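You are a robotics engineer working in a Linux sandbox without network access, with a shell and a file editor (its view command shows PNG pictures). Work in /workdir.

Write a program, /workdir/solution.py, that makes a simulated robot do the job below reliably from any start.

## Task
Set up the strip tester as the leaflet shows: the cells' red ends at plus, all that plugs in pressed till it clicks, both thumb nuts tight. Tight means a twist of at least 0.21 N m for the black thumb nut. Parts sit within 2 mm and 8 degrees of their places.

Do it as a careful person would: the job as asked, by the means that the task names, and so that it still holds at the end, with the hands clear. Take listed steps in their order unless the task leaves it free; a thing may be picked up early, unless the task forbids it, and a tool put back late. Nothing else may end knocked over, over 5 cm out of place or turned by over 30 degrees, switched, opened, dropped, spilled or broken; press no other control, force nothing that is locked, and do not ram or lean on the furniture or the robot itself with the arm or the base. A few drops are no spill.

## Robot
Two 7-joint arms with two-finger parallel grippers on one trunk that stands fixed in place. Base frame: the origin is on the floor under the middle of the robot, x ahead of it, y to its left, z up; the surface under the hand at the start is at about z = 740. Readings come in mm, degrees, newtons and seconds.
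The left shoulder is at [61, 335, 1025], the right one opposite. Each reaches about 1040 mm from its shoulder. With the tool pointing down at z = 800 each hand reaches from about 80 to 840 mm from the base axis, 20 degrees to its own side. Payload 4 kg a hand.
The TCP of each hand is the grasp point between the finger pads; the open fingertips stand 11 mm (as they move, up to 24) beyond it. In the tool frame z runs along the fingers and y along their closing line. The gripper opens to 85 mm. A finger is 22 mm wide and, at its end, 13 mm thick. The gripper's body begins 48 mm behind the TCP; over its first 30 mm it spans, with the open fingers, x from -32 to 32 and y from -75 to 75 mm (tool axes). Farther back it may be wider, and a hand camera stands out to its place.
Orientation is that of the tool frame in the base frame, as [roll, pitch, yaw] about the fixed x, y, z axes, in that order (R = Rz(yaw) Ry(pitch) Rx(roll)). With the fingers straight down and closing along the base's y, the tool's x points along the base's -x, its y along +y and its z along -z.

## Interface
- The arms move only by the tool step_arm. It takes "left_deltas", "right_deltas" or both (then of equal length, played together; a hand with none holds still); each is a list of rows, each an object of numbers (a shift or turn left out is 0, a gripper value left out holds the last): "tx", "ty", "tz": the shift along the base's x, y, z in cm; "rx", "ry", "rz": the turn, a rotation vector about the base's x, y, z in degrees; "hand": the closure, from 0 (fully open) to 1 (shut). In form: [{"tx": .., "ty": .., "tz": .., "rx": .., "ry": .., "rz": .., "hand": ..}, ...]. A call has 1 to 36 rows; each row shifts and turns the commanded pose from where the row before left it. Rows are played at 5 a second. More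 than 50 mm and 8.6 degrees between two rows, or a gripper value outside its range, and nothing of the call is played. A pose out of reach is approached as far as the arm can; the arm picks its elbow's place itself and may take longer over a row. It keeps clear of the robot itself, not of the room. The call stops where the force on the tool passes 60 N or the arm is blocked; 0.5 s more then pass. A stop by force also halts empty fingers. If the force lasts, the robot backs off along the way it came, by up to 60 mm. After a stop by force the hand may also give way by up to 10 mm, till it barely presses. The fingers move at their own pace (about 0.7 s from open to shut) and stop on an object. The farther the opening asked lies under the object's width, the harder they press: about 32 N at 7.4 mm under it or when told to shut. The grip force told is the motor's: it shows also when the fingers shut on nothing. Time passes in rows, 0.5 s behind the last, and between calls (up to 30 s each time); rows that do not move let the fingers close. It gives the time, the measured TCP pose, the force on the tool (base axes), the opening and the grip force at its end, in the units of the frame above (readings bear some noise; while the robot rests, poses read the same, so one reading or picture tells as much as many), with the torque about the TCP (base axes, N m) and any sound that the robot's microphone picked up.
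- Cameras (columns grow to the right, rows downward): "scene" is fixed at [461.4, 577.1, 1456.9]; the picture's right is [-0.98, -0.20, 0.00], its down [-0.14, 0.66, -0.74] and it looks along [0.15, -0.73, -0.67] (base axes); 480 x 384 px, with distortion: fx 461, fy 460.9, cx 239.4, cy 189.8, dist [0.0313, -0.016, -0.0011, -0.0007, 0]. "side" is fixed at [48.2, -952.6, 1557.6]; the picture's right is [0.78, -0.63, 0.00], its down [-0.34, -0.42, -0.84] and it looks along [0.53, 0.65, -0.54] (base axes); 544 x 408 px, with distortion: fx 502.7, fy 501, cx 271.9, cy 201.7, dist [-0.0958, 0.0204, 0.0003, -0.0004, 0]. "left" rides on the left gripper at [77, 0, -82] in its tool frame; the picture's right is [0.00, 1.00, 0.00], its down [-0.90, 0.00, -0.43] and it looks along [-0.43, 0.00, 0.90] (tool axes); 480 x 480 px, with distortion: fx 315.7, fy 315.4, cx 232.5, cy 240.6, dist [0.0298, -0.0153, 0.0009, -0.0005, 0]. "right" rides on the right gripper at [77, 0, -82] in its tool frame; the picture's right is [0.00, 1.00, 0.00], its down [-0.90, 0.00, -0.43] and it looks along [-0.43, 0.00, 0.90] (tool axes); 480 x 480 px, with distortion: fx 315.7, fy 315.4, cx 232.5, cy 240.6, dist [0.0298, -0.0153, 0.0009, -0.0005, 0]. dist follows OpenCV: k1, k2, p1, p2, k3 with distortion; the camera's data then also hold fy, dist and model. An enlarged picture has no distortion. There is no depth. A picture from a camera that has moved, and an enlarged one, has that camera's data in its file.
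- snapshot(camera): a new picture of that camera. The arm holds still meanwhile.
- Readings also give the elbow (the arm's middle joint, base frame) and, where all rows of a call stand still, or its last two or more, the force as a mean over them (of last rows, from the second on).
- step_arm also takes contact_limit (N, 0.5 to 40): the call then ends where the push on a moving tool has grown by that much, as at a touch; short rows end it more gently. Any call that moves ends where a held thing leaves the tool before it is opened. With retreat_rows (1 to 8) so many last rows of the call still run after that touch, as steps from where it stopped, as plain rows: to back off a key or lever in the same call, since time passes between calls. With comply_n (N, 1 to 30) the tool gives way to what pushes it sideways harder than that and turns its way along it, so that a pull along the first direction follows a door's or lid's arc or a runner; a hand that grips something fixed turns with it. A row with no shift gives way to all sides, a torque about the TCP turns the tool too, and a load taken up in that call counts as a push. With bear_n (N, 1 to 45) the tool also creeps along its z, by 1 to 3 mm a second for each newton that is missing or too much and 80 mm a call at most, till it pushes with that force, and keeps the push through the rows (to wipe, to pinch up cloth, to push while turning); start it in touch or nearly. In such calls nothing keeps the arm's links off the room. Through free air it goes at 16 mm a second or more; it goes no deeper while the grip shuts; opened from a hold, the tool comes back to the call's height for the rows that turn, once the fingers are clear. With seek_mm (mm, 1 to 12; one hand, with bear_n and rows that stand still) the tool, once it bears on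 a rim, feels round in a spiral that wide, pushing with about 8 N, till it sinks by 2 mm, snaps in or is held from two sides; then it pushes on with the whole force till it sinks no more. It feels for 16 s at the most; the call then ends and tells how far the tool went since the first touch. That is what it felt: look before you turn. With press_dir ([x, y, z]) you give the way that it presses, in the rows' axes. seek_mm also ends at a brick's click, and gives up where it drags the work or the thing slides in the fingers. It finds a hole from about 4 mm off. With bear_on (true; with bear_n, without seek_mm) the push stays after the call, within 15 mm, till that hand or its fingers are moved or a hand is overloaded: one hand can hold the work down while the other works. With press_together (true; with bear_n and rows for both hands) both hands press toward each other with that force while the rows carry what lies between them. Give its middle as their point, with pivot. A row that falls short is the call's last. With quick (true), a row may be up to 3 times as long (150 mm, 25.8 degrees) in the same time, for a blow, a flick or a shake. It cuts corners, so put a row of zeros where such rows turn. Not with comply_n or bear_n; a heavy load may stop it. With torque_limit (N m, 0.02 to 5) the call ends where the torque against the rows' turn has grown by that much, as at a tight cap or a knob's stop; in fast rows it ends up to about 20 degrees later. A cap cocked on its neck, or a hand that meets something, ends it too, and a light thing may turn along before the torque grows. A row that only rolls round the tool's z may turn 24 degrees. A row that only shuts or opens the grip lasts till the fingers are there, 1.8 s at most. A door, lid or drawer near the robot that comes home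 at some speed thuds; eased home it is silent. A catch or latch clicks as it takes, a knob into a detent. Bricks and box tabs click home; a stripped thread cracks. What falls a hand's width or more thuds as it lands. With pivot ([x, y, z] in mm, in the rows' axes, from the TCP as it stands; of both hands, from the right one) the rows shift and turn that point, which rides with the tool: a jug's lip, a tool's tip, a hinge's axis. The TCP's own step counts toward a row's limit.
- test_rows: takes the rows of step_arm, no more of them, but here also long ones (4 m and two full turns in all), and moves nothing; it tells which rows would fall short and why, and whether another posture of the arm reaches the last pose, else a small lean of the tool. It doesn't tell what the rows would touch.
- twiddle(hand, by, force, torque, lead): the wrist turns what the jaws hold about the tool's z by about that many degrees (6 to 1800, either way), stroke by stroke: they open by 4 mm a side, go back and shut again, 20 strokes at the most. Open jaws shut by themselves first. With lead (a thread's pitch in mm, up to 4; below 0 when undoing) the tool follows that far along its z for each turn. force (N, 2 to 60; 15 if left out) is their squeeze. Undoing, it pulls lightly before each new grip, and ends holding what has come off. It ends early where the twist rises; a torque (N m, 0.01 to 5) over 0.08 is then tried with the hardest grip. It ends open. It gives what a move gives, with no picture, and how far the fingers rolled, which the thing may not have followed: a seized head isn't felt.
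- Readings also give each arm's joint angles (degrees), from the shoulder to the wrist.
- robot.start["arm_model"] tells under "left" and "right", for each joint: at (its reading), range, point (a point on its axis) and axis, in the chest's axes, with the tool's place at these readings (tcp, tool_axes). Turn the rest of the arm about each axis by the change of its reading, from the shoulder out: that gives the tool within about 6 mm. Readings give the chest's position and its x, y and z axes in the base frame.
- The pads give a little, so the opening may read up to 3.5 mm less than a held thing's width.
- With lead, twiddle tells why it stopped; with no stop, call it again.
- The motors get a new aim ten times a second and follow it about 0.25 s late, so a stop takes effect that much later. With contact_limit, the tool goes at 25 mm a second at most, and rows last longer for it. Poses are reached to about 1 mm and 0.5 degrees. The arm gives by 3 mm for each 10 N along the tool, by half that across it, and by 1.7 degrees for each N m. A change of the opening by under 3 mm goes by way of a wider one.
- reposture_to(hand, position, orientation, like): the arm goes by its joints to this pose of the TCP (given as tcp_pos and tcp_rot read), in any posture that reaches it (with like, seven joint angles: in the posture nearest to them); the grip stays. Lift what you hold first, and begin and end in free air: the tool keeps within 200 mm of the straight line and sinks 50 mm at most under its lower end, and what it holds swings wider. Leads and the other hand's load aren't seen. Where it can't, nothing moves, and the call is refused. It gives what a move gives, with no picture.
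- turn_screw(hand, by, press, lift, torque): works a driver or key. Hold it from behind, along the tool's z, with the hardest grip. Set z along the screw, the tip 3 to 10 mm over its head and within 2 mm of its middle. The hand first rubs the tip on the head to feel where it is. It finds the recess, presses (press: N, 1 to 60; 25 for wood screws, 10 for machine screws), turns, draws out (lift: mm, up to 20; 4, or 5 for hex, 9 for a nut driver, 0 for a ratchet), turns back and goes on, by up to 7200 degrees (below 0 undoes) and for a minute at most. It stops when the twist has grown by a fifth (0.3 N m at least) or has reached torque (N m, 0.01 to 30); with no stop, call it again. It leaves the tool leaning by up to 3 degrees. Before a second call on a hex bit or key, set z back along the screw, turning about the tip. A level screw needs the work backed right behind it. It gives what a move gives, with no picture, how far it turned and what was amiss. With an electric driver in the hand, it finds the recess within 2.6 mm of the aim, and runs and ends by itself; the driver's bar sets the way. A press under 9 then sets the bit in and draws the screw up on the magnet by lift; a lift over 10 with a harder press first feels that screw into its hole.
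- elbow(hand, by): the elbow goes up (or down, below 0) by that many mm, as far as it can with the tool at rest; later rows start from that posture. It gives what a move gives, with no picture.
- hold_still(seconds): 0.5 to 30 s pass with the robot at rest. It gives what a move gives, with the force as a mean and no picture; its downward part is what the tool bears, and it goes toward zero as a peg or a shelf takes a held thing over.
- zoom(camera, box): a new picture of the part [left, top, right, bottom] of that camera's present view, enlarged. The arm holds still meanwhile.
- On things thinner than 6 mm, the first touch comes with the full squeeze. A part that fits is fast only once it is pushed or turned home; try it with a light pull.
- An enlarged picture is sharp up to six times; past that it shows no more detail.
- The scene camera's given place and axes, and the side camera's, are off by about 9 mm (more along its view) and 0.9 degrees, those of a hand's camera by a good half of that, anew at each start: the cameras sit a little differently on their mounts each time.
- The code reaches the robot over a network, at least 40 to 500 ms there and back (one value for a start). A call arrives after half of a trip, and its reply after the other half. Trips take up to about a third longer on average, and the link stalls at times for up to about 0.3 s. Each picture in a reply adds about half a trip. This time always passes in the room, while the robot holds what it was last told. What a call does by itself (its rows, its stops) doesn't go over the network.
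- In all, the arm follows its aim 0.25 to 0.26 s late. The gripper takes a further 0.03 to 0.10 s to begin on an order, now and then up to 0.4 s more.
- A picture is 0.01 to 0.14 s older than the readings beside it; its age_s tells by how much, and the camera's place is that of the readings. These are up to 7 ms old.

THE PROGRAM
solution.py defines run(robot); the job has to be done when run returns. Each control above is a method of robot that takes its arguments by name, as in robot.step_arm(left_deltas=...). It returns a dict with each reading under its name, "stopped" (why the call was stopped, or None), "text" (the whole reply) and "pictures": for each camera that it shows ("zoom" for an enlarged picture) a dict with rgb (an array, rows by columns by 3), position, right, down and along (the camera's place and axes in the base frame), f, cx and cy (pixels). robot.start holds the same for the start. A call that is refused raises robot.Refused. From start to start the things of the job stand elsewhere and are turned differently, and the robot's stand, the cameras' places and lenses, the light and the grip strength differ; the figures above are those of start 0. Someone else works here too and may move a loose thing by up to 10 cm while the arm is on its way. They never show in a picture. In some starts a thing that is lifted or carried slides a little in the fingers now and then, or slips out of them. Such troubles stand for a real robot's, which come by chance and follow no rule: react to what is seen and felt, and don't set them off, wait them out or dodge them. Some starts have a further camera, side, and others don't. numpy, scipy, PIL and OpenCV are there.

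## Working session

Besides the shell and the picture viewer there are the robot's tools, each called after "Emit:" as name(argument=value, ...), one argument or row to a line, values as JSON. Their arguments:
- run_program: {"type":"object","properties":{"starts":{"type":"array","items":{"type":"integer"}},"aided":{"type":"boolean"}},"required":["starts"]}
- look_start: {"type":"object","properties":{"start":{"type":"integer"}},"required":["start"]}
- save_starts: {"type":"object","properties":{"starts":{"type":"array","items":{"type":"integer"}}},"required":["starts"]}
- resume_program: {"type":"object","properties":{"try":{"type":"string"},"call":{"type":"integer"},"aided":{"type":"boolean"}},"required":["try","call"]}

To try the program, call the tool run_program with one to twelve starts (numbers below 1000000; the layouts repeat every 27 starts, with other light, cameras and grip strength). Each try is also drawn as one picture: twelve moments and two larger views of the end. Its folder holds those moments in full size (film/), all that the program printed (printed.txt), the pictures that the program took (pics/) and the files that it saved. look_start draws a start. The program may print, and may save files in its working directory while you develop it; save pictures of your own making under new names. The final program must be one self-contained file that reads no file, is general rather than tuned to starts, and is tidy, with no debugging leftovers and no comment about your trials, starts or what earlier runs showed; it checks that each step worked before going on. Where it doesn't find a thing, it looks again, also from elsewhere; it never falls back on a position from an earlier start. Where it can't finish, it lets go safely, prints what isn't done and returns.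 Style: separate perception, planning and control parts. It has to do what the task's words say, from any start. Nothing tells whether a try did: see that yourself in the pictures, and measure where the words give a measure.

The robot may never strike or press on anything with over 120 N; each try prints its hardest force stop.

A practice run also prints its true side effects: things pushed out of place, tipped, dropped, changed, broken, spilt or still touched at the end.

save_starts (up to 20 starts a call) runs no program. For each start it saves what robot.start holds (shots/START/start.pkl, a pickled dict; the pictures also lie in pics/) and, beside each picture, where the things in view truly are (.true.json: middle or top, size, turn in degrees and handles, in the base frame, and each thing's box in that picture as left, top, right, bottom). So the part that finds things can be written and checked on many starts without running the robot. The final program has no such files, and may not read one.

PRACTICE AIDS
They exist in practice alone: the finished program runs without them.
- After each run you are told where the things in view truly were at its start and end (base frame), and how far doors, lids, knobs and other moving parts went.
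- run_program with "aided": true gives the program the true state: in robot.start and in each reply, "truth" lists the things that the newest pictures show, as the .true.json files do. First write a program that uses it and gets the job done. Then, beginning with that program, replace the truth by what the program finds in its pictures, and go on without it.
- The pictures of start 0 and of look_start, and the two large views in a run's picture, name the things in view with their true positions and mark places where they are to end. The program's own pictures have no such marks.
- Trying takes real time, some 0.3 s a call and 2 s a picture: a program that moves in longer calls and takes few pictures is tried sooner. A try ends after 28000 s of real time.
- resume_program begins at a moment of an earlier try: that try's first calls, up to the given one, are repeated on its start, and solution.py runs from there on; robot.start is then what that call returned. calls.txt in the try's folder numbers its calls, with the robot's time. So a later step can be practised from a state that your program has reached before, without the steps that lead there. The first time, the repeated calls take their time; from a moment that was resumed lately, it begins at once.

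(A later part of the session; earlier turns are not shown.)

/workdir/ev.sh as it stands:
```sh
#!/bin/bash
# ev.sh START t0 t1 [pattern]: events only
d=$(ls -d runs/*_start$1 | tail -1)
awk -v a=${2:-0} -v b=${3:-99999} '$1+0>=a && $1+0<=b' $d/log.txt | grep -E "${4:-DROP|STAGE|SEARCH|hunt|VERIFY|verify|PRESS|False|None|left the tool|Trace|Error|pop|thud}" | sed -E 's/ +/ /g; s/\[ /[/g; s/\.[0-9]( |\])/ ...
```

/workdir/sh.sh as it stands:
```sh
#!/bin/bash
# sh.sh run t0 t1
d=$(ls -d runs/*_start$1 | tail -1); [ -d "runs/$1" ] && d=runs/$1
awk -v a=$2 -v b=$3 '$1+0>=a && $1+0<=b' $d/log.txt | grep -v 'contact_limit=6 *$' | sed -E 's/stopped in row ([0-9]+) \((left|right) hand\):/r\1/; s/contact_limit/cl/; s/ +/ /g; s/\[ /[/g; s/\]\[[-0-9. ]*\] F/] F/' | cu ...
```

Emit:
run_program(
  starts=[135,136,137,142],
)

```text
start 135: the program ran to its end; ended at 825 s after 317 calls; force stops 1, the hardest at 66 N; side effects: none; picture: runs/019_start135/film.png
truly, at the start (base frame, mm): white end stop middle [778.0, 214.0, 756.0], turned 156.0 degrees; spacer sleeve middle [532.0, -312.0, 756.0], turned -16.0 degrees; white end stop middle [782.0, 99.0, 756.0], turned 6.0 degrees; spacer sleeve middle [761.0, -411.0, 756.0], turned -145.0 degrees; sample strip middle [580.0, -132.0, 750.0], turned -176.0 degrees; clear press plate middle [635.0, 50.0, 756.0], turned -90.0 degrees; brown probe block middle [571.0, 96.0, 752.0], turned 136.0 degrees; brown probe block middle [529.0, 0.0, 752.0], turned 50.0 degrees; brown probe block middle [548.0, 45.0, 752.0], turned -94.0 degrees; brown probe block middle [722.0, 116.0, 752.0], turned -39.0 degrees; brown probe block middle [699.0, 205.0, 752.0], turned -53.0 degrees; brown probe block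 middle [562.0, -81.0, 752.0], turned 69.0 degrees; black thumb nut middle [743.0, -295.0, 747.0], turned -114.0 degrees; black thumb nut middle [664.0, -395.0, 747.0], turned 160.0 degrees; teal round cell middle [532.0, -234.0, 747.0], turned -21.0 degrees; teal round cell middle [660.0, -255.0, 749.0], turned -39.0 degrees
truly, at the end (base frame, mm): white end stop middle [809.0, -159.0, 790.0], turned -92.0 degrees; spacer sleeve middle [532.0, -312.0, 756.0], turned -16.0 degrees; white end stop middle [709.0, 135.0, 756.0], turned -155.0 degrees; spacer sleeve middle [761.0, -411.0, 756.0], turned -145.0 degrees; sample strip middle [580.0, -132.0, 750.0], turned -176.0 degrees; clear press plate middle [636.0, 50.0, 756.0], turned -89.0 degrees; brown probe block middle [809.0, -122.0, 788.0], turned 87.0 degrees; brown probe block middle [809.0, -101.0, 788.0], turned 88.0 degrees; brown probe block middle [809.0, -59.0, 788.0], turned -91.0 degrees; brown probe block middle [809.0, -143.0, 788.0], turned -92.0 degrees; brown probe block middle [809.0, -38.0, 788.0], turned -90.0 degrees; brown probe block middle [809.0, -80.0, 788.0], turned 87.0 degrees; black thumb nut middle [743.0, -295.0, 747.0], turned -114.0 degrees; black thumb nut middle [664.0, -395.0, 747.0], turned 160.0 degrees; teal round cell middle [532.0, -234.0, 747.0], turned -21.0 degrees; teal round cell middle [660.0, -255.0, 749.0], turned -39.0 degrees
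Stopped: the end stop could not be put down. Not done: fit a end stop, fit a sample strip, fit a spacer sleeve, fit a spacer sleeve, fit a press plate, fit a thumb nut, fit a thumb nut, fit a cell, fit a cell, fit a fuse, fit a relay, fit a green lamp, fit a red lamp.
fitted 7 t 825.1 drops 0

start 136: the program ran to its end; ended at 1164 s after 475 calls; force stops 0; side effects: none; picture: runs/019_start136/film.png
truly, at the start (base frame, mm): white end stop middle [659.0, 312.0, 756.0], turned -8.0 degrees; spacer sleeve middle [504.0, 147.0, 756.0], turned -71.0 degrees; white end stop middle [707.0, 456.0, 756.0], turned -101.0 degrees; spacer sleeve middle [772.0, -248.0, 756.0], turned -101.0 degrees; sample strip middle [585.0, 35.0, 755.0], turned -90.0 degrees; clear press plate middle [591.0, 297.0, 756.0], turned -94.0 degrees; brown probe block middle [712.0, 401.0, 752.0], turned -159.0 degrees; brown probe block middle [534.0, 107.0, 752.0], turned -72.0 degrees; brown probe block middle [482.0, 9.0, 752.0], turned 40.0 degrees; brown probe block middle [522.0, 189.0, 752.0], turned 92.0 degrees; brown probe block middle [638.0, -29.0, 752.0], turned -8.0 degrees; brown probe block middle [483.0, 71.0, 752.0], turned 135.0 degrees; black thumb nut middle [803.0, -113.0, 747.0], turned -171.0 degrees; black thumb nut middle [913.0, -181.0, 747.0], turned -97.0 degrees; teal round cell middle [577.0, -73.0, 751.0], turned -3.0 degrees; teal round cell middle [677.0, -119.0, 747.0], turned 47.0 degrees
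truly, at the end (base frame, mm): white end stop middle [758.0, 40.0, 790.0], turned -90.0 degrees; spacer sleeve middle [759.0, 214.0, 790.0], turned -63.0 degrees; white end stop middle [759.0, 179.0, 790.0], turned 90.0 degrees; spacer sleeve middle [759.0, 5.0, 790.0], turned 3.0 degrees; sample strip middle [759.0, 109.0, 803.0], turned -90.0 degrees; clear press plate middle [759.0, 110.0, 811.0], turned 90.0 degrees; brown probe block middle [759.0, 99.0, 788.0], turned 90.0 degrees; brown probe block middle [759.0, 78.0, 788.0], turned -90.0 degrees; brown probe block middle [759.0, 57.0, 788.0], turned 90.0 degrees; brown probe block middle [759.0, 141.0, 788.0], turned 90.0 degrees; brown probe block middle [759.0, 162.0, 788.0], turned -90.0 degrees; brown probe block middle [759.0, 120.0, 788.0], turned -90.0 degrees; black thumb nut middle [759.0, 214.0, 822.0], turned -150.0 degrees; black thumb nut middle [759.0, 6.0, 822.0], turned -113.0 degrees; teal round cell middle [577.0, -73.0, 751.0], turned -3.0 degrees; teal round cell middle [677.0, -119.0, 747.0], turned 47.0 degrees
Stopped: a thumb nut did not come tight. Not done: fit a cell, fit a cell, fit a fuse, fit a relay, fit a green lamp, fit a red lamp, make a thumb nut fast.
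fitted 14 t 1164.0 drops 0

start 137: the program ran to its end; ended at 1063 s after 433 calls; force stops 0; side effects: none; picture: runs/019_start137/film.png
truly, at the start (base frame, mm): white end stop middle [684.0, 284.0, 756.0], turned 134.0 degrees; spacer sleeve middle [640.0, -369.0, 756.0], turned 141.0 degrees; white end stop middle [731.0, 160.0, 756.0], turned -82.0 degrees; spacer sleeve middle [701.0, -349.0, 756.0], turned -20.0 degrees; sample strip middle [616.0, -151.0, 745.0], turned 88.0 degrees; clear press plate middle [585.0, 100.0, 756.0], turned -90.0 degrees; brown probe block middle [744.0, 240.0, 752.0], turned -66.0 degrees; brown probe block middle [511.0, 95.0, 752.0], turned -126.0 degrees; brown probe block middle [519.0, 2.0, 752.0], turned -21.0 degrees; brown probe block middle [469.0, 39.0, 752.0], turned -96.0 degrees; brown probe block middle [486.0, 218.0, 752.0], turned -136.0 degrees; brown probe block middle [487.0, -122.0, 752.0], turned 12.0 degrees; black thumb nut middle [767.0, -227.0, 747.0], turned -20.0 degrees; black thumb nut middle [794.0, -289.0, 747.0], turned -91.0 degrees; teal round cell middle [550.0, -255.0, 751.0], turned -90.0 degrees; teal round cell middle [686.0, -227.0, 747.0], turned -139.0 degrees
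truly, at the end (base frame, mm): white end stop middle [759.0, 29.0, 790.0], turned 90.0 degrees; spacer sleeve middle [759.0, -144.0, 790.0], turned 160.0 degrees; white end stop middle [759.0, -109.0, 790.0], turned -90.0 degrees; spacer sleeve middle [759.0, 65.0, 790.0], turned 6.0 degrees; sample strip middle [760.0, -39.0, 803.0], turned -90.0 degrees; clear press plate middle [759.0, -39.0, 811.0], turned -90.0 degrees; brown probe block middle [759.0, 13.0, 788.0], turned -91.0 degrees; brown probe block middle [759.0, -9.0, 788.0], turned 90.0 degrees; brown probe block middle [759.0, -29.0, 788.0], turned -91.0 degrees; brown probe block middle [759.0, -50.0, 788.0], turned -90.0 degrees; brown probe block middle [759.0, -93.0, 788.0], turned -90.0 degrees; brown probe block middle [759.0, -71.0, 788.0], turned -90.0 degrees; black thumb nut middle [759.0, -144.0, 822.0], turned -65.0 degrees; black thumb nut middle [759.0, 64.0, 822.0], turned -101.0 degrees; teal round cell middle [681.0, 64.0, 784.0], turned -90.0 degrees; teal round cell middle [681.0, -2.0, 785.0], turned -90.0 degrees
fitted 20 t 1062.7 drops 0

start 142: the program ran to its end; ended at 1264 s after 548 calls; force stops 0; side effects: none; picture: runs/019_start142/film.png
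truly, at the start (base frame, mm): white end stop middle [575.0, 386.0, 756.0], turned -26.0 degrees; spacer sleeve middle [420.0, 24.0, 756.0], turned -126.0 degrees; white end stop middle [402.0, 256.0, 756.0], turned 180.0 degrees; spacer sleeve middle [480.0, -259.0, 756.0], turned -90.0 degrees; sample strip middle [485.0, -15.0, 755.0], turned -90.0 degrees; clear press plate middle [504.0, 230.0, 755.0], turned 90.0 degrees; brown probe block middle [436.0, -71.0, 752.0], turned 1.0 degrees; brown probe block middle [386.0, -30.0, 752.0], turned 68.0 degrees; brown probe block middle [575.0, 261.0, 752.0], turned -114.0 degrees; brown probe block middle [438.0, 346.0, 752.0], turned 125.0 degrees; brown probe block middle [372.0, -87.0, 752.0], turned 152.0 degrees; brown probe block middle [416.0, 87.0, 752.0], turned -176.0 degrees; black thumb nut middle [643.0, -157.0, 747.0], turned -94.0 degrees; black thumb nut middle [731.0, -121.0, 747.0], turned 88.0 degrees; teal round cell middle [385.0, -181.0, 747.0], turned 13.0 degrees; teal round cell middle [533.0, -149.0, 750.0], turned 16.0 degrees
truly, at the end (base frame, mm): white end stop middle [658.0, -9.0, 790.0], turned -89.0 degrees; spacer sleeve middle [659.0, 164.0, 790.0], turned -104.0 degrees; white end stop middle [658.0, 129.0, 790.0], turned 89.0 degrees; spacer sleeve middle [659.0, -44.0, 790.0], turned -73.0 degrees; sample strip middle [658.0, 60.0, 803.0], turned -90.0 degrees; clear press plate middle [659.0, 59.0, 811.0], turned 90.0 degrees; brown probe block middle [659.0, 91.0, 788.0], turned 90.0 degrees; brown probe block middle [659.0, 28.0, 788.0], turned 90.0 degrees; brown probe block middle [659.0, 7.0, 788.0], turned -90.0 degrees; brown probe block middle [659.0, 49.0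, 788.0], turned 90.0 degrees; brown probe block middle [659.0, 112.0, 788.0], turned 90.0 degrees; brown probe block middle [659.0, 70.0, 788.0], turned 89.0 degrees; black thumb nut middle [659.0, -44.0, 822.0], turned -91.0 degrees; black thumb nut middle [659.0, 164.0, 822.0], turned 51.0 degrees; teal round cell middle [581.0, 164.0, 785.0], turned -90.0 degrees; teal round cell middle [581.0, 98.0, 784.0], turned -90.0 degrees
fitted 20 t 1263.6 drops 0
```

```bash
cd /workdir; ./ev.sh 135 0 9999 "STAGE|SEARCH|hunt|verify|PRESS|False|None|left the tool|Trace|Error|pop|thud|force on the tool passed|blocked|TAKE" 150 | head -50
```

```text
 48 TAKE <move 5 L <block [699 205 752] t0 h36 s0.76> pick [688 196 777] y36 l[24 18] w18 to [809 -38 775] fit>
 105 TAKE <move 15 R <block [548 45 752] t0 h-3 s0.80> pick [547 30 775] y-93 l[2 40] w30 to [809 -59 775] fit>
 151 TAKE <move 14 R <block [562 -81 752] t0 h160 s0.81> pick [557 -95 775] y-110 l[14 38] w30 to [809 -80 775] fit>
 188 TAKE <move 12 R <block [528 -0 752] t0 h140 s0.74> pick [519 -12 775] y50 l[25 31] w30 to [809 -101 775] fit>
 229 TAKE <move 14 R <block [571 96 752] t0 h46 s0.66> pick [578 88 778] y-44 l[-21 21] w30 to [809 -122 775] fit>
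 246 take -> None
 246 TAKE <move 15 R <block [571 96 752] t0 h46 s0.66> pick [578 88 778] y136 l[-21 21] w30 to [809 -122 775] fit>
 281 TAKE <move 19 L <block [722 115 752] t0 h51 s0.73> pick [722 115 767] y141 l[0 0] w30 to [720 154 740] STAGE>
 314 TAKE <move 14 R <block [719 154 752] t0 h-30 s1.00> pick [714 145 778] y-120 l[15 26] w30 to [809 -143 775] fit>
 329 take -> None
 329 TAKE <move 14 R <block [719 154 752] t0 h-30 s1.00> pick [714 145 778] y60 l[15 26] w30 to [809 -143 775] fit>
 365 TAKE <move 15 L <stop [778 213 756] t0 h156 s0.80> pick [765 219 771] y156 l[46 -20] w48 to [809 -20 774] fit>
 415 insert -> False
 437 insert -> False
 458 hunt#0 v42+4 r35 13s <stop [729 174 756] t0 h94 s0.98>
 458 TAKE <move 15 L <stop [729 174 756] t0 h94 s0.98> pick [729 174 767] y-86 l[0 0] w48 to [560 -71 740] STAGE>
 503 TAKE <move 11 R <stop [561 -70 756] t0 h-90 s1.00> pick [561 -76 773] y-90 l[0 30] w48 to [809 -160 774] fit>
 519 take -> None
 519 TAKE <move 11 R <stop [561 -70 756] t0 h-90 s1.00> pick [561 -76 773] y90 l[0 30] w48 to [809 -160 774] fit>
 554 TAKE <move 19 L <stop [782 99 756] t0 h6 s0.91> pick [777 98 778] y-174 l[20 2] w48 to [715 114 740] STAGE>
 586 TAKE <move 13 R <stop [715 113 756] t0 h0 s1.00> pick [697 113 773] y-180 l[50 0] w48 to [809 -20 774] fit>
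 612 take -> None
 612 TAKE <move 19 R <stop [714 112 756] t0 h0 s1.00> pick [697 112 773] y-180 l[50 0] w48 to [809 -20 774] fit>
 619 take -> None
 619 TAKE <move 19 L <stop [714 112 756] t0 h0 s1.00> pick [719 112 770] y90 l[0 0] w19 to [560 -61 740] STAGE>
 638 SEARCH stop [714 113 756]
 645 REPOSTURE_TO [array([-26.9, 7.5, -3.3, 101.6, 0.3, 71.2, 133])] None
 656 REPOSTURE_TO [array([-30.7, 7.5, -7.9, 101.7, 1.2, 70.9, 132])] None
 665 hunt#1 v55+4 r160 25s <stop [797 134 755] t1 h0 s0.91> <stop [641 136 764] t90 h-180 s0.30>
 700 hunt#2 v59+4 r12 10s <stop [797 134 756] t0 h0 s0.95>
 700 take -> None
 700 TAKE <move 17 R <stop [797 134 756] t0 h0 s0.95> pick [786 134 768] y-180 l[40 0] w48 to [809 -20 774] fit>
 721 take -> None
 721 TAKE <move 20 L <stop [797 134 756] t0 h0 s0.95> pick [794 134 769] y-180 l[10 0] w48 to [560 -61 740] STAGE>
 750 REPOSTURE_TO [array([-28.7, 7.4, -5.7, 101.8, 1.0, 71.1, 132])] None
 758 REPOSTURE_TO [array([-26.8, 7.1, -3.5, 102.0, 0.6, 70.7, 133])] None
 768 REPOSTURE_TO [array([-29.3, 7.4, -6.1, 101.7, 0.8, 71.1, 133])] None
 778 REPOSTURE_TO [array([-25.5, 7.2, -1.8, 101.9, 0.2, 71.0, 133])] None
 788 TAKE <move 18 L <stop [730 119 756] t0 h-34 s1.00> pick [732 114 773] y56 l[6 8] w19 to [560 -61 740] STAGE>
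 812 . travel L 15 [594 226 826] y67 l[-2 13] e [214 -243 -203] 13 F [-3 3 -4] T [-38 -40 -12] w19.3/32 sw2 18,48,-0,76,14,62,88 STOP:stopped in row 7
 816 . travel L 11 [534 302 867] y69 l[-3 17] e [154 -167 -162] 17 F [-1 12 0] T [-72 -27 -36] w19.3/32 sw1 15,38,2,91,17,59,88 STOP:stopped in row 5 
 818 . travel L 8 [678 170 838] y40 l[8 10] e [-52 59 34] 6 F [6 9 -8] T [-90 56 16] w19.3/32 sw7 16,52,-8,65,21,60,109 STOP:stopped in row 7 (right h
 825 . travel L 12 [551 305 905] y56 l[0 15] e [171 -164 -124] 20 F [1 -1 0] T [10 13 6] w31.4/0 sw4 9,35,-5,88,19,63,101 STOP:stopped in row 7 (right
```

```bash
cd /workdir && for s in 136 137 142; do echo == $s; ./ev.sh $s 0 9999 "" 150 | head -30; done
```

```text
== 136
== 137
 308 TAKE <move 23 R <strip [615 -151 745] t13 h88 s0.78> pick [614 -202 765] y88 l[0 0] w34 to None STAGE>
 346 SET_DOWN R <strip [-51 6 30] t166 h-180 s0.87> None
 367 hunt#0 v43+4 r35 22s <strip [509 -77 742] t0 h100 s0.89> <strip [509 -77 742] t0 h100 s0.88> <strip [509 -78 742] t0 h100 s0.82>
== 142
 169 . travel L 19 [653 72 846] y88 l[0 0] e [-5 -2 0] 1 F [0 0 -0] T [-2 1 -3] w0.0/30 sw4 25,56,5,53,-5,71,71 STOP:stopped in row 19 (left hand): th
 171 SEARCH block [653 71 853]
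 171 VERIFY <block [658 70 787] t0 h-0 s1.00>
 181 ~ verify block v28 s0.20 c0.00 [-0 0 -1][1 2 -0]
 181 verify -> False
 181 VERIFY <block [658 91 787] t0 h-0 s1.00>
 191 ~ verify block v32 s0.18 c0.00 [-0 0 -1][0 2 -0]
 191 verify -> False
 203 hunt#0 v36+4 r160 16s <block [625 48 786] t2 h-177 s0.78> <block [655 49 802] t3 h0 s0.32>
 230 hunt#1 v40+4 r12 13s <block [625 48 787] t1 h2 s0.85>
 230 TAKE <move 6 L <block [625 48 787] t1 h2 s0.85> pick [621 48 805] y-178 l[1 0] w18 to [585 270 740] STAGE>
 413 insert -> False
 475 insert -> False
 566 insert -> False
 572 . travel R 12 [586 87 877] y-90 l[0 27] e [170 23 77] 1 F [-0 0 -0] T [-4 -7 1] w0.0/31 sw18 17,51,-21,69,-10,49,67 STOP:stopped in row 6 (right 
 575 SEARCH plate [588 100 885]
 586 hunt#2 v76+4 r160 41s <plate [640 59 809] t4 h100 s0.75> <plate [731 127 762] t85 h-90 s0.42>
 626 hunt#3 v80+4 r12 20s <plate [639 58 809] t3 h-80 s0.80>
 626 TAKE <move 9 R <plate [639 58 809] t3 h-80 s0.80> pick [638 58 830] y-80 l[3 0] w48 to [415 20 740] STAGE>
 668 VERIFY <stop [658 -10 790] t0 h-90 s1.00>
 680 ~ verify stop v86 s0.96 c1.00 [-0 1 -0][-0 -0 1]
 680 verify -> True
 680 VERIFY <stop [658 129 790] t0 h90 s1.00>
 691 ~ verify stop v90 s0.99 c1.00 [-0 -0 -0][-0 0 -1]
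 691 verify -> True
 691 VERIFY <strip [658 59 802] t0 h-90 s1.00>
 703 ~ verify strip v94 s0.91 c0.98 [-1 -0 0][0 1 0]
 703 verify -> True
 910 REPOSTURE_TO [array([-29.3, 7.3, -6.3, 101.9, 1.0, 70.8, 132])] None
1034 SEARCH cell [531 -149 750]
```

```bash
cd /workdir && ./sh.sh 135 586 665 200 | grep -v "~\|plan#" | cut -c1-200 | head -48; ./sh.sh 135 700 826 260 | grep -v "plan#" | tail -42
```

```text
 586.4 . release L 4 [711.2 114.5 795.5] y-180 l[20 0] e [-0.1 1.0 0.6] 0.0 F [0.2 0.4 0.2] T [-2 3 1] w66.5/0 sw11 
 586.4 TAKE <move 13.9 R <end stop [715.2 113.5 756.0] t0 h0 s1.00> pick [697.9 113.5 773.9] y-180 l[50 0] w48 to [809.2 -20.6 774.0] fit>
 594.3 . travel L 19 [380.2 469.1 1029.5] y70 l[0 0] e [0.2 -0.9 -0.5] 0.5 F [1.0 -0.5 -0.1] T [3 3 -4] w66.5/0 sw2 -34,8,-11,102,1,71,133 
 598.5 . travel R 15 [651.4 112.6 836.2] y-180 l[50 0] e [-0.6 -0.8 -1.2] 0.4 F [-0.4 0.5 0.5] T [-4 0 0] w66.5/0 sw75 21,81,-76,78,-53,-87,77 
 609.0 . travel R 54 [651.7 111.5 838.4] y-140 l[50 0] e [-45.7 -1.3 39.5] 40.0 F [-0.3 -0.8 0.0] T [3 0 2] w66.5/0 sw175 51,122,-175,80,35,-102,-176 
 610.7 . travel R 17 [617.9 38.5 861.0] y-131 l[44 0] e [237.9 508.5 -169.0] 74.0 F [-0.2 0.6 0.1] T [1 1 -1] w66.5/0 sw176 47,122,-175,94,32,-118,-158 
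 612.6 . travel R 14 [641.7 61.5 860.9] y-146 l[46 0] e [-55.7 -51.3 62.0] 33.7 F [0.7 -0.3 0.0] T [3 -2 -1] w66.5/0 sw177 48,120,-176,88,32,-112,-175 
 612.6 take -> None
 612.6 TAKE <move 19.2 R <end stop [714.7 112.8 756.0] t0 h0 s1.00> pick [697.4 112.8 773.9] y-180 l[50 0] w48 to [809.2 -20.6 774.0] fit>
 616.8 . travel R 6 [641.7 61.4 861.0] y-146 l[46 0] e [-9.8 -51.2 23.6] 33.8 F [-0.4 -0.8 0.4] T [0 -1 1] w66.5/0 sw177 48,120,-176,88,32,-112,-175 
 618.3 . travel R 17 [627.9 31.8 868.4] y-142 l[44 0] e [247.9 501.8 -161.6] 82.8 F [-0.3 -0.4 0.6] T [-1 3 1] w66.5/0 sw175 45,120,-175,93,31,-118,-168 
 619.7 . travel R 7 [631.9 45.4 864.6] y-148 l[45 0] e [-19.6 -67.2 27.2] 31.8 F [-0.7 -0.1 0.1] T [0 4 -1] w66.5/0 sw177 47,121,-176,91,32,-115,-175 
 619.7 take -> None
 619.7 TAKE <move 19.3 L <end stop [714.7 112.8 756.0] t0 h0 s1.00> pick [719.2 112.9 770.4] y90 l[0 0] w19 to [560.0 -61.0 740.0] STAGE>
 624.7 . travel R 17 [627.1 31.5 867.3] y-146 l[44 0] e [247.1 501.5 -162.7] 86.1 F [-0.3 0.0 0.0] T [3 1 -2] w66.5/0 sw177 46,121,-176,94,32,-117,-171 
 626.1 . travel R 16 [627.4 30.9 867.9] y-146 l[44 0] e [247.4 500.9 -162.1] 86.1 F [0.4 -0.3 0.2] T [0 0 1] w66.5/0 sw177 46,120,-176,94,32,-117,-171 
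 627.5 . travel R 16 [627.3 31.0 867.9] y-146 l[44 0] e [247.3 501.0 -162.1] 86.1 F [0.0 -0.1 -0.7] T [0 5 -1] w66.5/0 sw177 46,120,-176,94,32,-117,-171 
 631.5 . travel L 14 [719.4 114.8 855.4] y90 l[0 0] e [0.2 1.9 -0.0] 0.5 F [0.9 0.4 0.2] T [2 -1 2] w37.7/0 sw11 16,66,-10,30,9,84,69 
 633.4 . travel L 4 [719.4 113.9 796.8] y90 l[0 0] e [0.4 0.6 -1.0] 0.2 F [0.2 -0.1 -0.2] T [-2 1 -1] w37.7/0 sw12 16,68,-9,36,9,76,69 
 635.1 . slide L 6 [718.3 113.6 770.0] y90 l[0 0] e [-0.7 0.3 -0.4] 0.2 F [-0.6 0.2 0.2] T [0 0 -2] w37.7/0 sw13 cl=5 
 636.3 . take L 1 [718.2 113.6 770.0] y90 l[0 0] e [-0.5 0.2 -0.2] 0.4 F [-0.4 -0.1 -0.4] T [-4 -2 2] w0.0/26 sw10 
 638.3 . release L 5 [719.0 113.1 798.1] y90 l[0 0] e [-0.2 -0.5 0.7] 0.3 F [-0.6 0.0 -0.1] T [2 4 1] w36.8/0 sw11 
 638.3 SEARCH end stop [714.5 113.3 756.0]
 638.3 SCAN [714.5 113.3 760.0]
 641.1 . travel L 8 [680.0 97.7 948.1] y100 l[11 7] e [2.8 7.0 -15.6] 0.9 F [11.1 4.1 -16.9] T [9 -78 -11] w81.2/0 sw3 24,48,-3,52,14,74,50 
 644.9 . travel L 13 [381.8 461.5 1041.2] y70 l[-1 0] e [1.8 -8.5 11.2] 0.8 F [-0.9 0.0 0.8] T [-2 -1 -1] w84.7/0 sw1 -26,7,-4,100,0,74,132 
 645.8 REPOSTURE_TO [array([-26.9, 7.5, -3.3, 101.6, 0.3, 71.2, 133.5])] None
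 649.5 . travel L 13 [673.0 101.4 966.8] y98 l[10 6] e [-4.2 10.7 3.1] 2.0 F [-18.4 20.8 9.3] T [-79 -1 -162] w86.4/3 sw4 23,46,-5,52,14,75,53 
 651.5 . travel L 4 [642.6 147.6 950.8] y102 l[21 -11] e [1.3 -7.1 0.2] 2.2 F [-1.2 0.1 -0.4] T [-2 -2 0] w84.6/0 sw9 4,32,-16,88,6,38,57 
 655.1 . travel L 12 [378.9 469.7 1030.6] y70 l[0 0] e [-1.1 -0.3 0.6] 0.2 F [1.4 0.6 0.2] T [2 -2 1] w84.6/0 sw4 -40,8,-19,102,3,71,130 
 656.5 REPOSTURE_TO [array([-30.7, 7.5, -7.9, 101.7, 1.2, 70.9, 132.3])] None
 659.9 . travel L 11 [641.4 155.6 951.0] y100 l[21 -12] e [0.1 0.9 0.4] 0.4 F [-0.1 0.0 0.1] T [-2 -3 -3] w84.6/0 sw6 8,31,-9,89,-3,38,68 
 662.7 . travel L 9 [653.8 219.3 929.5] y140 l[18 -31] e [-0.2 0.4 0.4] 0.3 F [0.5 -0.9 0.5] T [-4 0 -1] w84.6/0 sw12 -17,38,-19,89,-31,41,65 
 741.5 . slide L 3 [795.1 135.3 797.9] y180 l[10 0] e [0.2 0.4 0.7] 0.1 F [0.5 0.1 -0.8] T [0 7 0] w47.8/32 sw9 
 741.5 take -> <end stop [0.1 0.1 13.4] t170 h-0 s1.00>
 741.5 SET_DOWN L <end stop [0.1 0.1 13.4] t170 h-0 s1.00> [560.0 -61.0 740.0]
 744.0 . travel L 19 [695.0 95.9 817.0] y174 l[9 -2] e [137.1 155.7 29.8] 23.6 F [2.1 0.9 -0.3] T [-14 24 -2] w47.8/31 sw9 26,56,12,61,-10,55,-9 
 748.3 . travel L 16 [379.0 470.9 1032.2] y70 l[0 -1] e [-1.0 0.9 2.2] 0.9 F [0.3 0.0 -0.4] T [2 -1 1] w47.8/32 sw5 -47,8,-26,101,3,71,131 
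 750.1 REPOSTURE_TO [array([-28.7, 7.4, -5.7, 101.8, 1.0, 71.1, 132.8])] None
 753.2 . travel L 16 [488.4 145.2 881.7] y119 l[6 -4] e [-69.5 205.0 94.5] 30.8 F [-1.2 3.4 1.0] T [-48 -22 2] w47.8/32 sw3 19,28,-5,104,2,42,36 
 754.6 . travel L 7 [488.4 145.2 881.7] y119 l[6 -4] e [-70.2 210.3 80.1] 0.1 F [-2.4 3.2 -0.6] T [-46 -25 -1] w47.8/32 sw3 19,28,-5,104,2,42,36 
 757.6 . travel L 10 [380.6 469.8 1028.8] y70 l[0 1] e [0.6 -0.2 -1.2] 0.9 F [-0.1 0.5 -0.6] T [-3 1 3] w47.8/32 sw1 -26,7,-4,103,1,70,133 
 758.5 REPOSTURE_TO [array([-26.8, 7.1, -3.5, 102.0, 0.6, 70.7, 133.3])] None
 762.2 . travel L 16 [485.6 157.3 895.8] y99 l[4 -2] e [-73.0 222.4 94.2] 20.3 F [0.6 0.3 0.0] T [2 -1 -1] w47.8/32 sw5 14,28,-10,101,5,48,54 
 764.8 . travel L 17 [486.5 155.4 895.2] y100 l[4 -2] e [-87.5 101.8 92.9] 59.5 F [0.1 -0.3 0.1] T [-2 -1 -4] w47.8/32 sw6 15,28,-10,101,5,48,53 
 767.8 . travel L 10 [381.7 471.3 1029.1] y70 l[0 0] e [1.7 1.3 -0.9] 0.1 F [-0.3 -0.3 -0.8] T [-2 2 1] w47.8/32 sw1 -29,8,-6,102,1,71,133 
 768.6 REPOSTURE_TO [array([-29.3, 7.4, -6.1, 101.7, 0.8, 71.1, 133.0])] None
 772.1 . travel L 16 [530.2 128.6 854.8] y146 l[7 -5] e [-43.8 75.0 52.5] 15.2 F [-22.4 26.3 13.7] T [-444 -357 -44] w47.8/32 sw10 34,35,19,99,-19,41,29 
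 773.4 . travel L 6 [530.8 127.7 856.2] y146 l[7 -5] e [-197.5 7.6 56.5] 0.3 F [-24.0 25.8 13.6] T [-455 -375 -53] w47.8/32 sw10 34,34,19,99,-19,41,29 
 776.9 . travel L 12 [388.9 465.7 1017.1] y70 l[5 6] e [8.9 -4.3 -12.9] 7.8 F [0.7 0.0 -1.3] T [0 -3 0] w47.8/32 sw1 -9,4,12,109,3,60,129 
 778.5 REPOSTURE_TO [array([-25.5, 7.2, -1.8, 101.9, 0.2, 71.0, 133.7])] None
 782.6 . travel L 14 [728.1 119.4 799.0] y146 l[7 -4] e [-0.2 -0.7 -0.7] 0.1 F [-1.0 -0.6 0.1] T [-1 1 1] w47.8/32 sw5 19,61,7,52,-10,60,23 
 786.1 . slide L 17 [729.0 120.5 769.6] y146 l[7 -4] e [0.7 0.4 11.9] 0.1 F [-0.6 -0.5 0.3] T [0 1 -3] w47.8/32 sw5 cl=3 STOP:r14 TOUCH
 788.0 . release L 5 [728.5 120.8 795.4] y146 l[7 -4] e [-0.4 0.4 -0.4] 0.0 F [-0.3 1.0 0.8] T [2 0 -1] w66.1/0 sw5 
 788.0 TAKE <move 18.9 L <end stop [730.7 119.4 756.0] t0 h-34 s1.00> pick [732.7 114.4 773.0] y56 l[6 8] w19 to [560.0 -61.0 740.0] STAGE>
 795.9 . travel L 18 [726.3 106.1 857.8] y56 l[5 9] e [-0.6 0.3 0.8] 0.7 F [1.5 -1.0 0.2] T [13 34 20] w37.8/0 sw5 22,65,-3,32,13,82,99 
 795.9 ~ sight end stop v64 s0.96 c1.00 [-1.3 0.0 -0.0][0.0 -0.0 0.0]
 797.7 . travel L 4 [731.6 115.0 806.0] y56 l[6 8] e [0.2 0.6 -0.4] 0.1 F [-0.2 0.0 -0.3] T [0 1 1] w37.8/0 sw4 21,67,-3,37,13,74,98 
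 799.7 . slide L 7 [732.1 114.8 771.8] y56 l[6 8] e [0.7 0.4 -1.2] 0.1 F [-0.2 -0.5 0.8] T [3 7 0] w37.2/0 sw5 cl=5 
 800.9 . take L 1 [732.1 114.8 771.8] y56 l[6 8] e [0.4 0.2 -0.7] 0.1 F [-0.6 0.0 -0.2] T [2 -1 -2] w19.3/32 sw5 
 802.1 . slide L 3 [732.4 114.6 779.6] y56 l[6 8] e [0.5 -0.1 1.4] 0.1 F [-0.2 -0.2 0.4] T [-2 -1 0] w19.3/32 sw4 cl=12 
 803.3 . slide L 3 [732.2 114.8 800.8] y56 l[6 8] e [0.1 0.2 0.0] 0.1 F [-0.2 -0.2 -1.7] T [1 -7 0] w19.3/32 sw6 
 803.3 take -> <end stop [0.5 4.9 16.0] t170 h-90 s0.96>
 803.3 SET_DOWN L <end stop [0.5 4.9 16.0] t170 h-90 s0.96> [560.0 -61.0 740.0]
 805.9 . travel L 11 [685.9 78.3 818.1] y61 l[2 7] e [123.2 143.5 28.3] 3.4 F [26.1 22.4 -7.5] T [-130 214 133] w19.3/32 sw5 24,64,-4,43,11,75,91 
 807.2 . travel L 14 [685.9 78.3 818.2] y61 l[2 7] e [305.9 -391.7 -211.8] 11.8 F [27.1 22.8 -6.1] T [-133 216 130] w19.3/32 sw5 24,64,-4,43,11,75,91 
 808.7 . travel L 10 [685.9 78.3 818.3] y61 l[2 7] e [123.2 143.5 28.5] 3.4 F [26.1 22.8 -6.1] T [-145 218 123] w19.3/32 sw5 24,64,-4,43,11,75,91 
 810.4 . travel L 3 [718.5 92.9 807.1] y57 l[5 7] e [-10.0 -22.4 3.7] 4.6 F [1.1 2.9 3.2] T [-59 30 -14] w19.3/31 sw6 22,66,-4,39,13,73,95 
 812.9 . travel L 15 [594.0 226.9 826.8] y67 l[-2 13] e [214.0 -243.1 -203.2] 13.8 F [-3.6 3.7 -4.6] T [-38 -40 -12] w19.3/32 sw2 18,48,-0,76,14,62,88 STOP:r7 the arm was blocked (hand on the other arm); the commanded pose is now the meas
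 814.3 . travel L 6 [597.5 219.5 830.3] y67 l[-1 13] e [22.6 170.4 27.0] 1.1 F [3.9 0.8 -1.1] T [-14 14 24] w19.3/31 sw1 18,48,-1,76,14,62,88 
 816.3 . travel L 11 [534.1 302.3 867.1] y69 l[-3 17] e [154.1 -167.7 -162.9] 17.2 F [-1.0 12.0 0.6] T [-72 -27 -36] w19.3/32 sw1 15,38,2,91,17,59,88 STOP:r5 the force on the tool passed its limit at 66 N (the readings are from after the 
 818.7 . travel L 8 [678.7 170.5 838.9] y40 l[8 10] e [-52.8 59.0 34.3] 6.8 F [6.2 9.3 -8.3] T [-90 56 16] w19.3/32 sw7 16,52,-8,65,21,60,109 STOP:r7 the arm was blocked (hand on the other arm); the commanded pose is now the meas
 819.8 . slide L 21 [677.7 163.6 852.8] y40 l[9 10] e [0.2 -5.2 112.8] 1.1 F [-0.4 2.9 -0.9] T [-22 -12 -32] w19.3/32 sw7 cl=3 STOP:r3 the force on the tool changed by as much as was asked (hand on the other arm); t
 822.5 . release L 7 [676.5 169.6 883.6] y40 l[10 12] e [-1.2 6.0 -9.2] 1.8 F [0.9 7.3 -13.1] T [32 -81 -44] w31.4/0 sw7 
 825.1 . travel L 12 [551.0 305.6 905.2] y56 l[0 15] e [171.0 -164.4 -124.8] 20.3 F [1.7 -1.4 0.4] T [10 13 6] w31.4/0 sw4 9,35,-5,88,19,63,101 STOP:r7 the arm was blocked; the commanded pose is now the measured one
```

View /workdir/runs/019_start135/film.png

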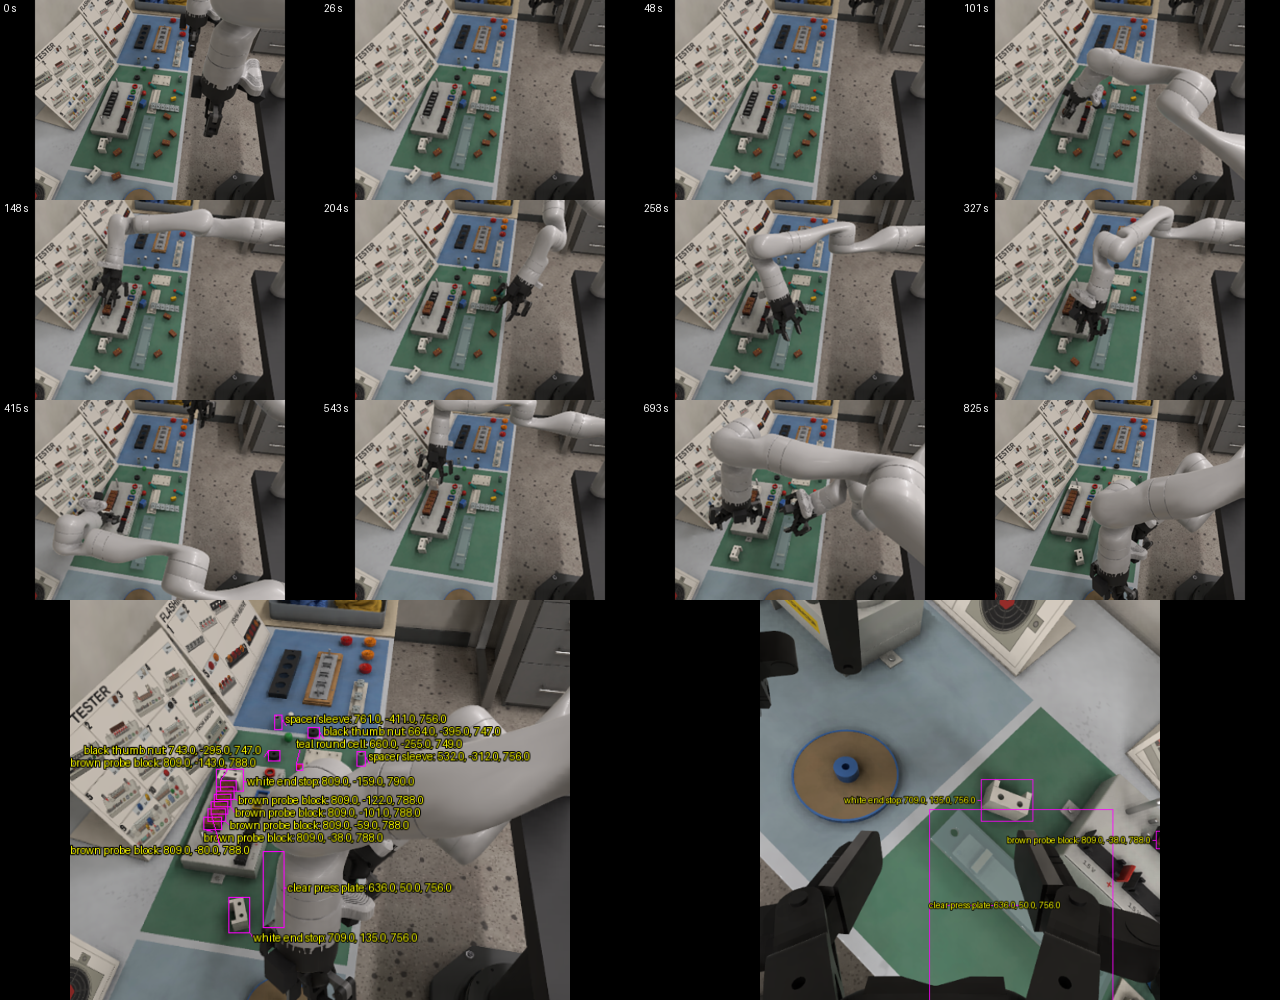

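```bash
cd /workdir && ./sh.sh 135 229 246 200 | grep -v "plan#" | cut -c1-160; ./sh.sh 135 318 330 160 | grep -v "plan#";  ./sh.sh 135 507 519 160 | grep -v "plan#"; echo; ./sh.sh 135 392 438 170 | grep -v "plan#"
```

```text
 229.6 . travel R 5 [800.9 -155.4 880.8] y88 l[6 41] e [0.3 0.5 -0.6] 0.4 F [-0.3 1.1 -0.5] T [4 -1 0] w48.1/0 sw104 -11,86,-105,24,-116,-84,74 
 229.6 ~ sight probe block v29 s0.74 c1.00 [-0.0 0.5 0.0][-0.0 0.0 -1.6]
 229.6 TAKE <move 14.7 R <probe block [571.2 96.0 752.5] t0 h46 s0.66> pick [578.6 88.7 778.4] y-44 l[-21 21] w30 to [809.2 -122.1 775.0] fit>
 243.0 . travel R 34 [689.0 -31.8 866.1] y-146 l[-9 30] e [88.9 -99.6 10.7] 99.1 F [0.3 0.0 -0.9] T [1 0 1] w43.0/0 sw120 1,90,-120,35,-95,-97,176 
 244.9 . travel R 15 [626.4 -123.3 898.7] y-131 l[-7 24] e [246.4 346.7 -131.3] 65.8 F [-0.3 -0.8 -0.9] T [7 1 3] w43.0/0 sw133 -9,95,-134,62,-85,-112,175 
 322.8 . travel L 16 [379.6 470.9 1030.8] y70 l[0 0] e [-0.4 0.9 0.8] 0.0 F [-0.1 1.2 0.1] T [1 3 2] w42.8/0 sw3 -36,8,-13,101,2,71,132 
 326.8 . travel R 15 [688.6 90.1 861.3] y-120 l[14 25] e [-11.0 -29.0 5.9] 1.4 F [-0.2 -0.7 -0.3] T [-4 -1 0] w48.0/0 sw99 4,86,-101,60,-87,-73,176 
 328.3 . travel R 17 [668.1 54.9 870.9] y-118 l[14 24] e [288.1 524.9 -159.1] 54.5 F [-0.8 -0.7 -0.2] T [-2 -2 -4] w48.0/0 sw98 -1,85,-102,68,-87,-76,175 
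 329.4 . travel R 3 [673.8 66.8 869.0] y-118 l[14 24] e [-25.8 -52.3 13.6] 3.1 F [-0.2 1.1 0.2] T [-2 -3 -2] w48.0/0 sw99 1,85,-102,65,-87,-75,175 
 329.4 take -> None
 329.4 TAKE <move 14.8 R <probe block [719.8 154.0 752.5] t0 h-30 s1.00> pick [714.6 145.0 778.4] y60 l[15 26] w30 to [809.2 -143.1 775.0] fit>
 515.2 . travel L 18 [378.5 470.2 1030.3] y70 l[0 0] e [-1.5 0.2 0.3] 0.0 F [-0.2 0.4 0.3] T [0 -2 1] w61.6/0 sw0 -24,7,-1,102,0,71,134 
 516.9 . travel R 10 [509.0 -308.1 983.5] y-120 l[2 14] e [-52.2 -201.6 132.8] 33.5 F [0.0 -0.6 -0.2] T [-3 1 2] w61.1/0 sw123 -36,84,-131,92,-105,-117,175 
 518.1 . travel R 10 [507.4 -308.5 983.5] y-120 l[2 14] e [127.4 161.5 -46.5] 52.0 F [0.6 0.6 0.2] T [2 -5 2] w61.1/0 sw122 -36,84,-131,92,-106,-117,175 

 393.3 . take L 1 [765.3 219.7 772.2] y156 l[46 -20] e [0.0 0.2 0.4] 0.1 F [-0.3 -0.1 0.0] T [-4 1 -2] w48.1/32 sw45 
 394.5 . slide L 3 [765.2 219.7 777.7] y156 l[46 -20] e [-0.1 0.1 -0.3] 0.1 F [-0.1 -0.5 -0.4] T [-2 1 -1] w48.1/32 sw45 cl=12 
 395.7 . slide L 3 [764.7 220.4 799.9] y156 l[46 -20] e [-0.6 0.8 0.0] 0.1 F [0.0 0.5 -0.6] T [-1 1 1] w48.1/32 sw44 
 395.7 take -> <end stop [-3.1 0.3 21.5] t130 h-180 s1.00>
 395.7 FIT L <end stop [-3.1 0.3 21.5] t130 h-180 s1.00> [809.2 -20.6 774.0]
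 401.8 . travel L 25 [805.4 -6.3 846.7] y93 l[7 -50] e [-0.4 -0.3 0.6] 0.1 F [-0.3 0.2 -0.3] T [-2 -1 2] w48.1/32 sw25 4,80,-22,24,-30,67,91 
 401.8 ~ inhand end stop v39 s0.96 [-2.1 -0.0 3.1][0.0 4.4 -0.0]
 404.3 . travel L 2 [805.3 -6.1 851.2] y93 l[8 -46] e [0.2 0.2 0.4] 0.3 F [-0.1 -0.3 -0.2] T [3 -2 0] w48.1/32 sw23 6,78,-19,24,-28,66,88 
 404.3 ~ inhand end stop v40 s0.93 [0.1 -0.0 -0.1][0.0 0.1 -0.0]
 404.3 INSERT L <end stop [-5.1 -0.0 24.5] t134 h180 s0.93> [805.1 -6.4 810.4]
 407.1 . insert L 13 [805.4 -6.4 820.2] y93 l[8 -46] e [0.3 -0.0 12.8] 0.3 F [-0.8 0.6 0.6] T [-3 -2 1] w48.1/32 sw21 cl=4 STOP:r10 TOUCH
 414.7 . seek L 3 [805.9 -6.8 813.1] y89 l[4 -47] e [0.5 -0.4 -7.1] 3.9 F [1.1 -0.7 1.4] T [2 2 -2] w48.1/31 sw31 bear_n=10 seek_mm=4 STOP:r3 it sank and bears again, or 
 415.9 . slide L 8 [805.5 -6.6 813.4] y89 l[5 -48] e [5.7 -0.8 11.0] 0.8 F [0.9 -1.6 -0.2] T [-3 -1 5] w48.1/32 sw24 cl=7 STOP:r3 TOUCH
 415.9 insert -> False
 417.5 . slide L 5 [805.0 -6.7 836.0] y93 l[7 -46] e [-0.1 -0.3 -1.4] 0.2 F [-0.2 -0.1 -0.9] T [0 1 3] w48.1/32 sw23 
 418.8 . travel L 2 [804.9 -6.7 851.0] y93 l[7 -46] e [-0.2 -0.3 0.3] 0.2 F [0.0 -0.8 -0.3] T [0 1 1] w48.1/32 sw23 6,78,-20,23,-27,67,88 
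 418.8 ~ inhand end stop v41 s0.92 [-0.1 -0.0 0.2][-0.0 -0.2 -0.0]
 418.8 INSERT L <end stop [-5.2 -0.0 24.7] t134 h180 s0.92> [805.0 -6.2 810.6]
 422.2 . insert L 13 [805.7 -6.1 820.2] y93 l[7 -46] e [0.7 0.1 12.6] 0.2 F [-0.2 -0.7 -0.4] T [-2 1 -4] w48.1/31 sw21 cl=4 STOP:r11 TOUCH
 435.7 . seek L 3 [803.9 -4.4 819.0] y92 l[9 -49] e [-1.8 1.7 -1.2] 4.0 F [-0.3 0.5 1.2] T [-2 -1 -2] w48.1/32 sw26 bear_n=10 seek_mm=4 STOP:r3 it sank and bears again, o
 437.5 . slide L 11 [803.7 -4.6 818.8] y92 l[10 -50] e [-0.2 -0.2 16.2] 0.4 F [-1.4 -0.4 1.2] T [-3 -1 -1] w48.1/32 sw25 cl=7 STOP:r6 TOUCH
 437.5 insert -> False
```

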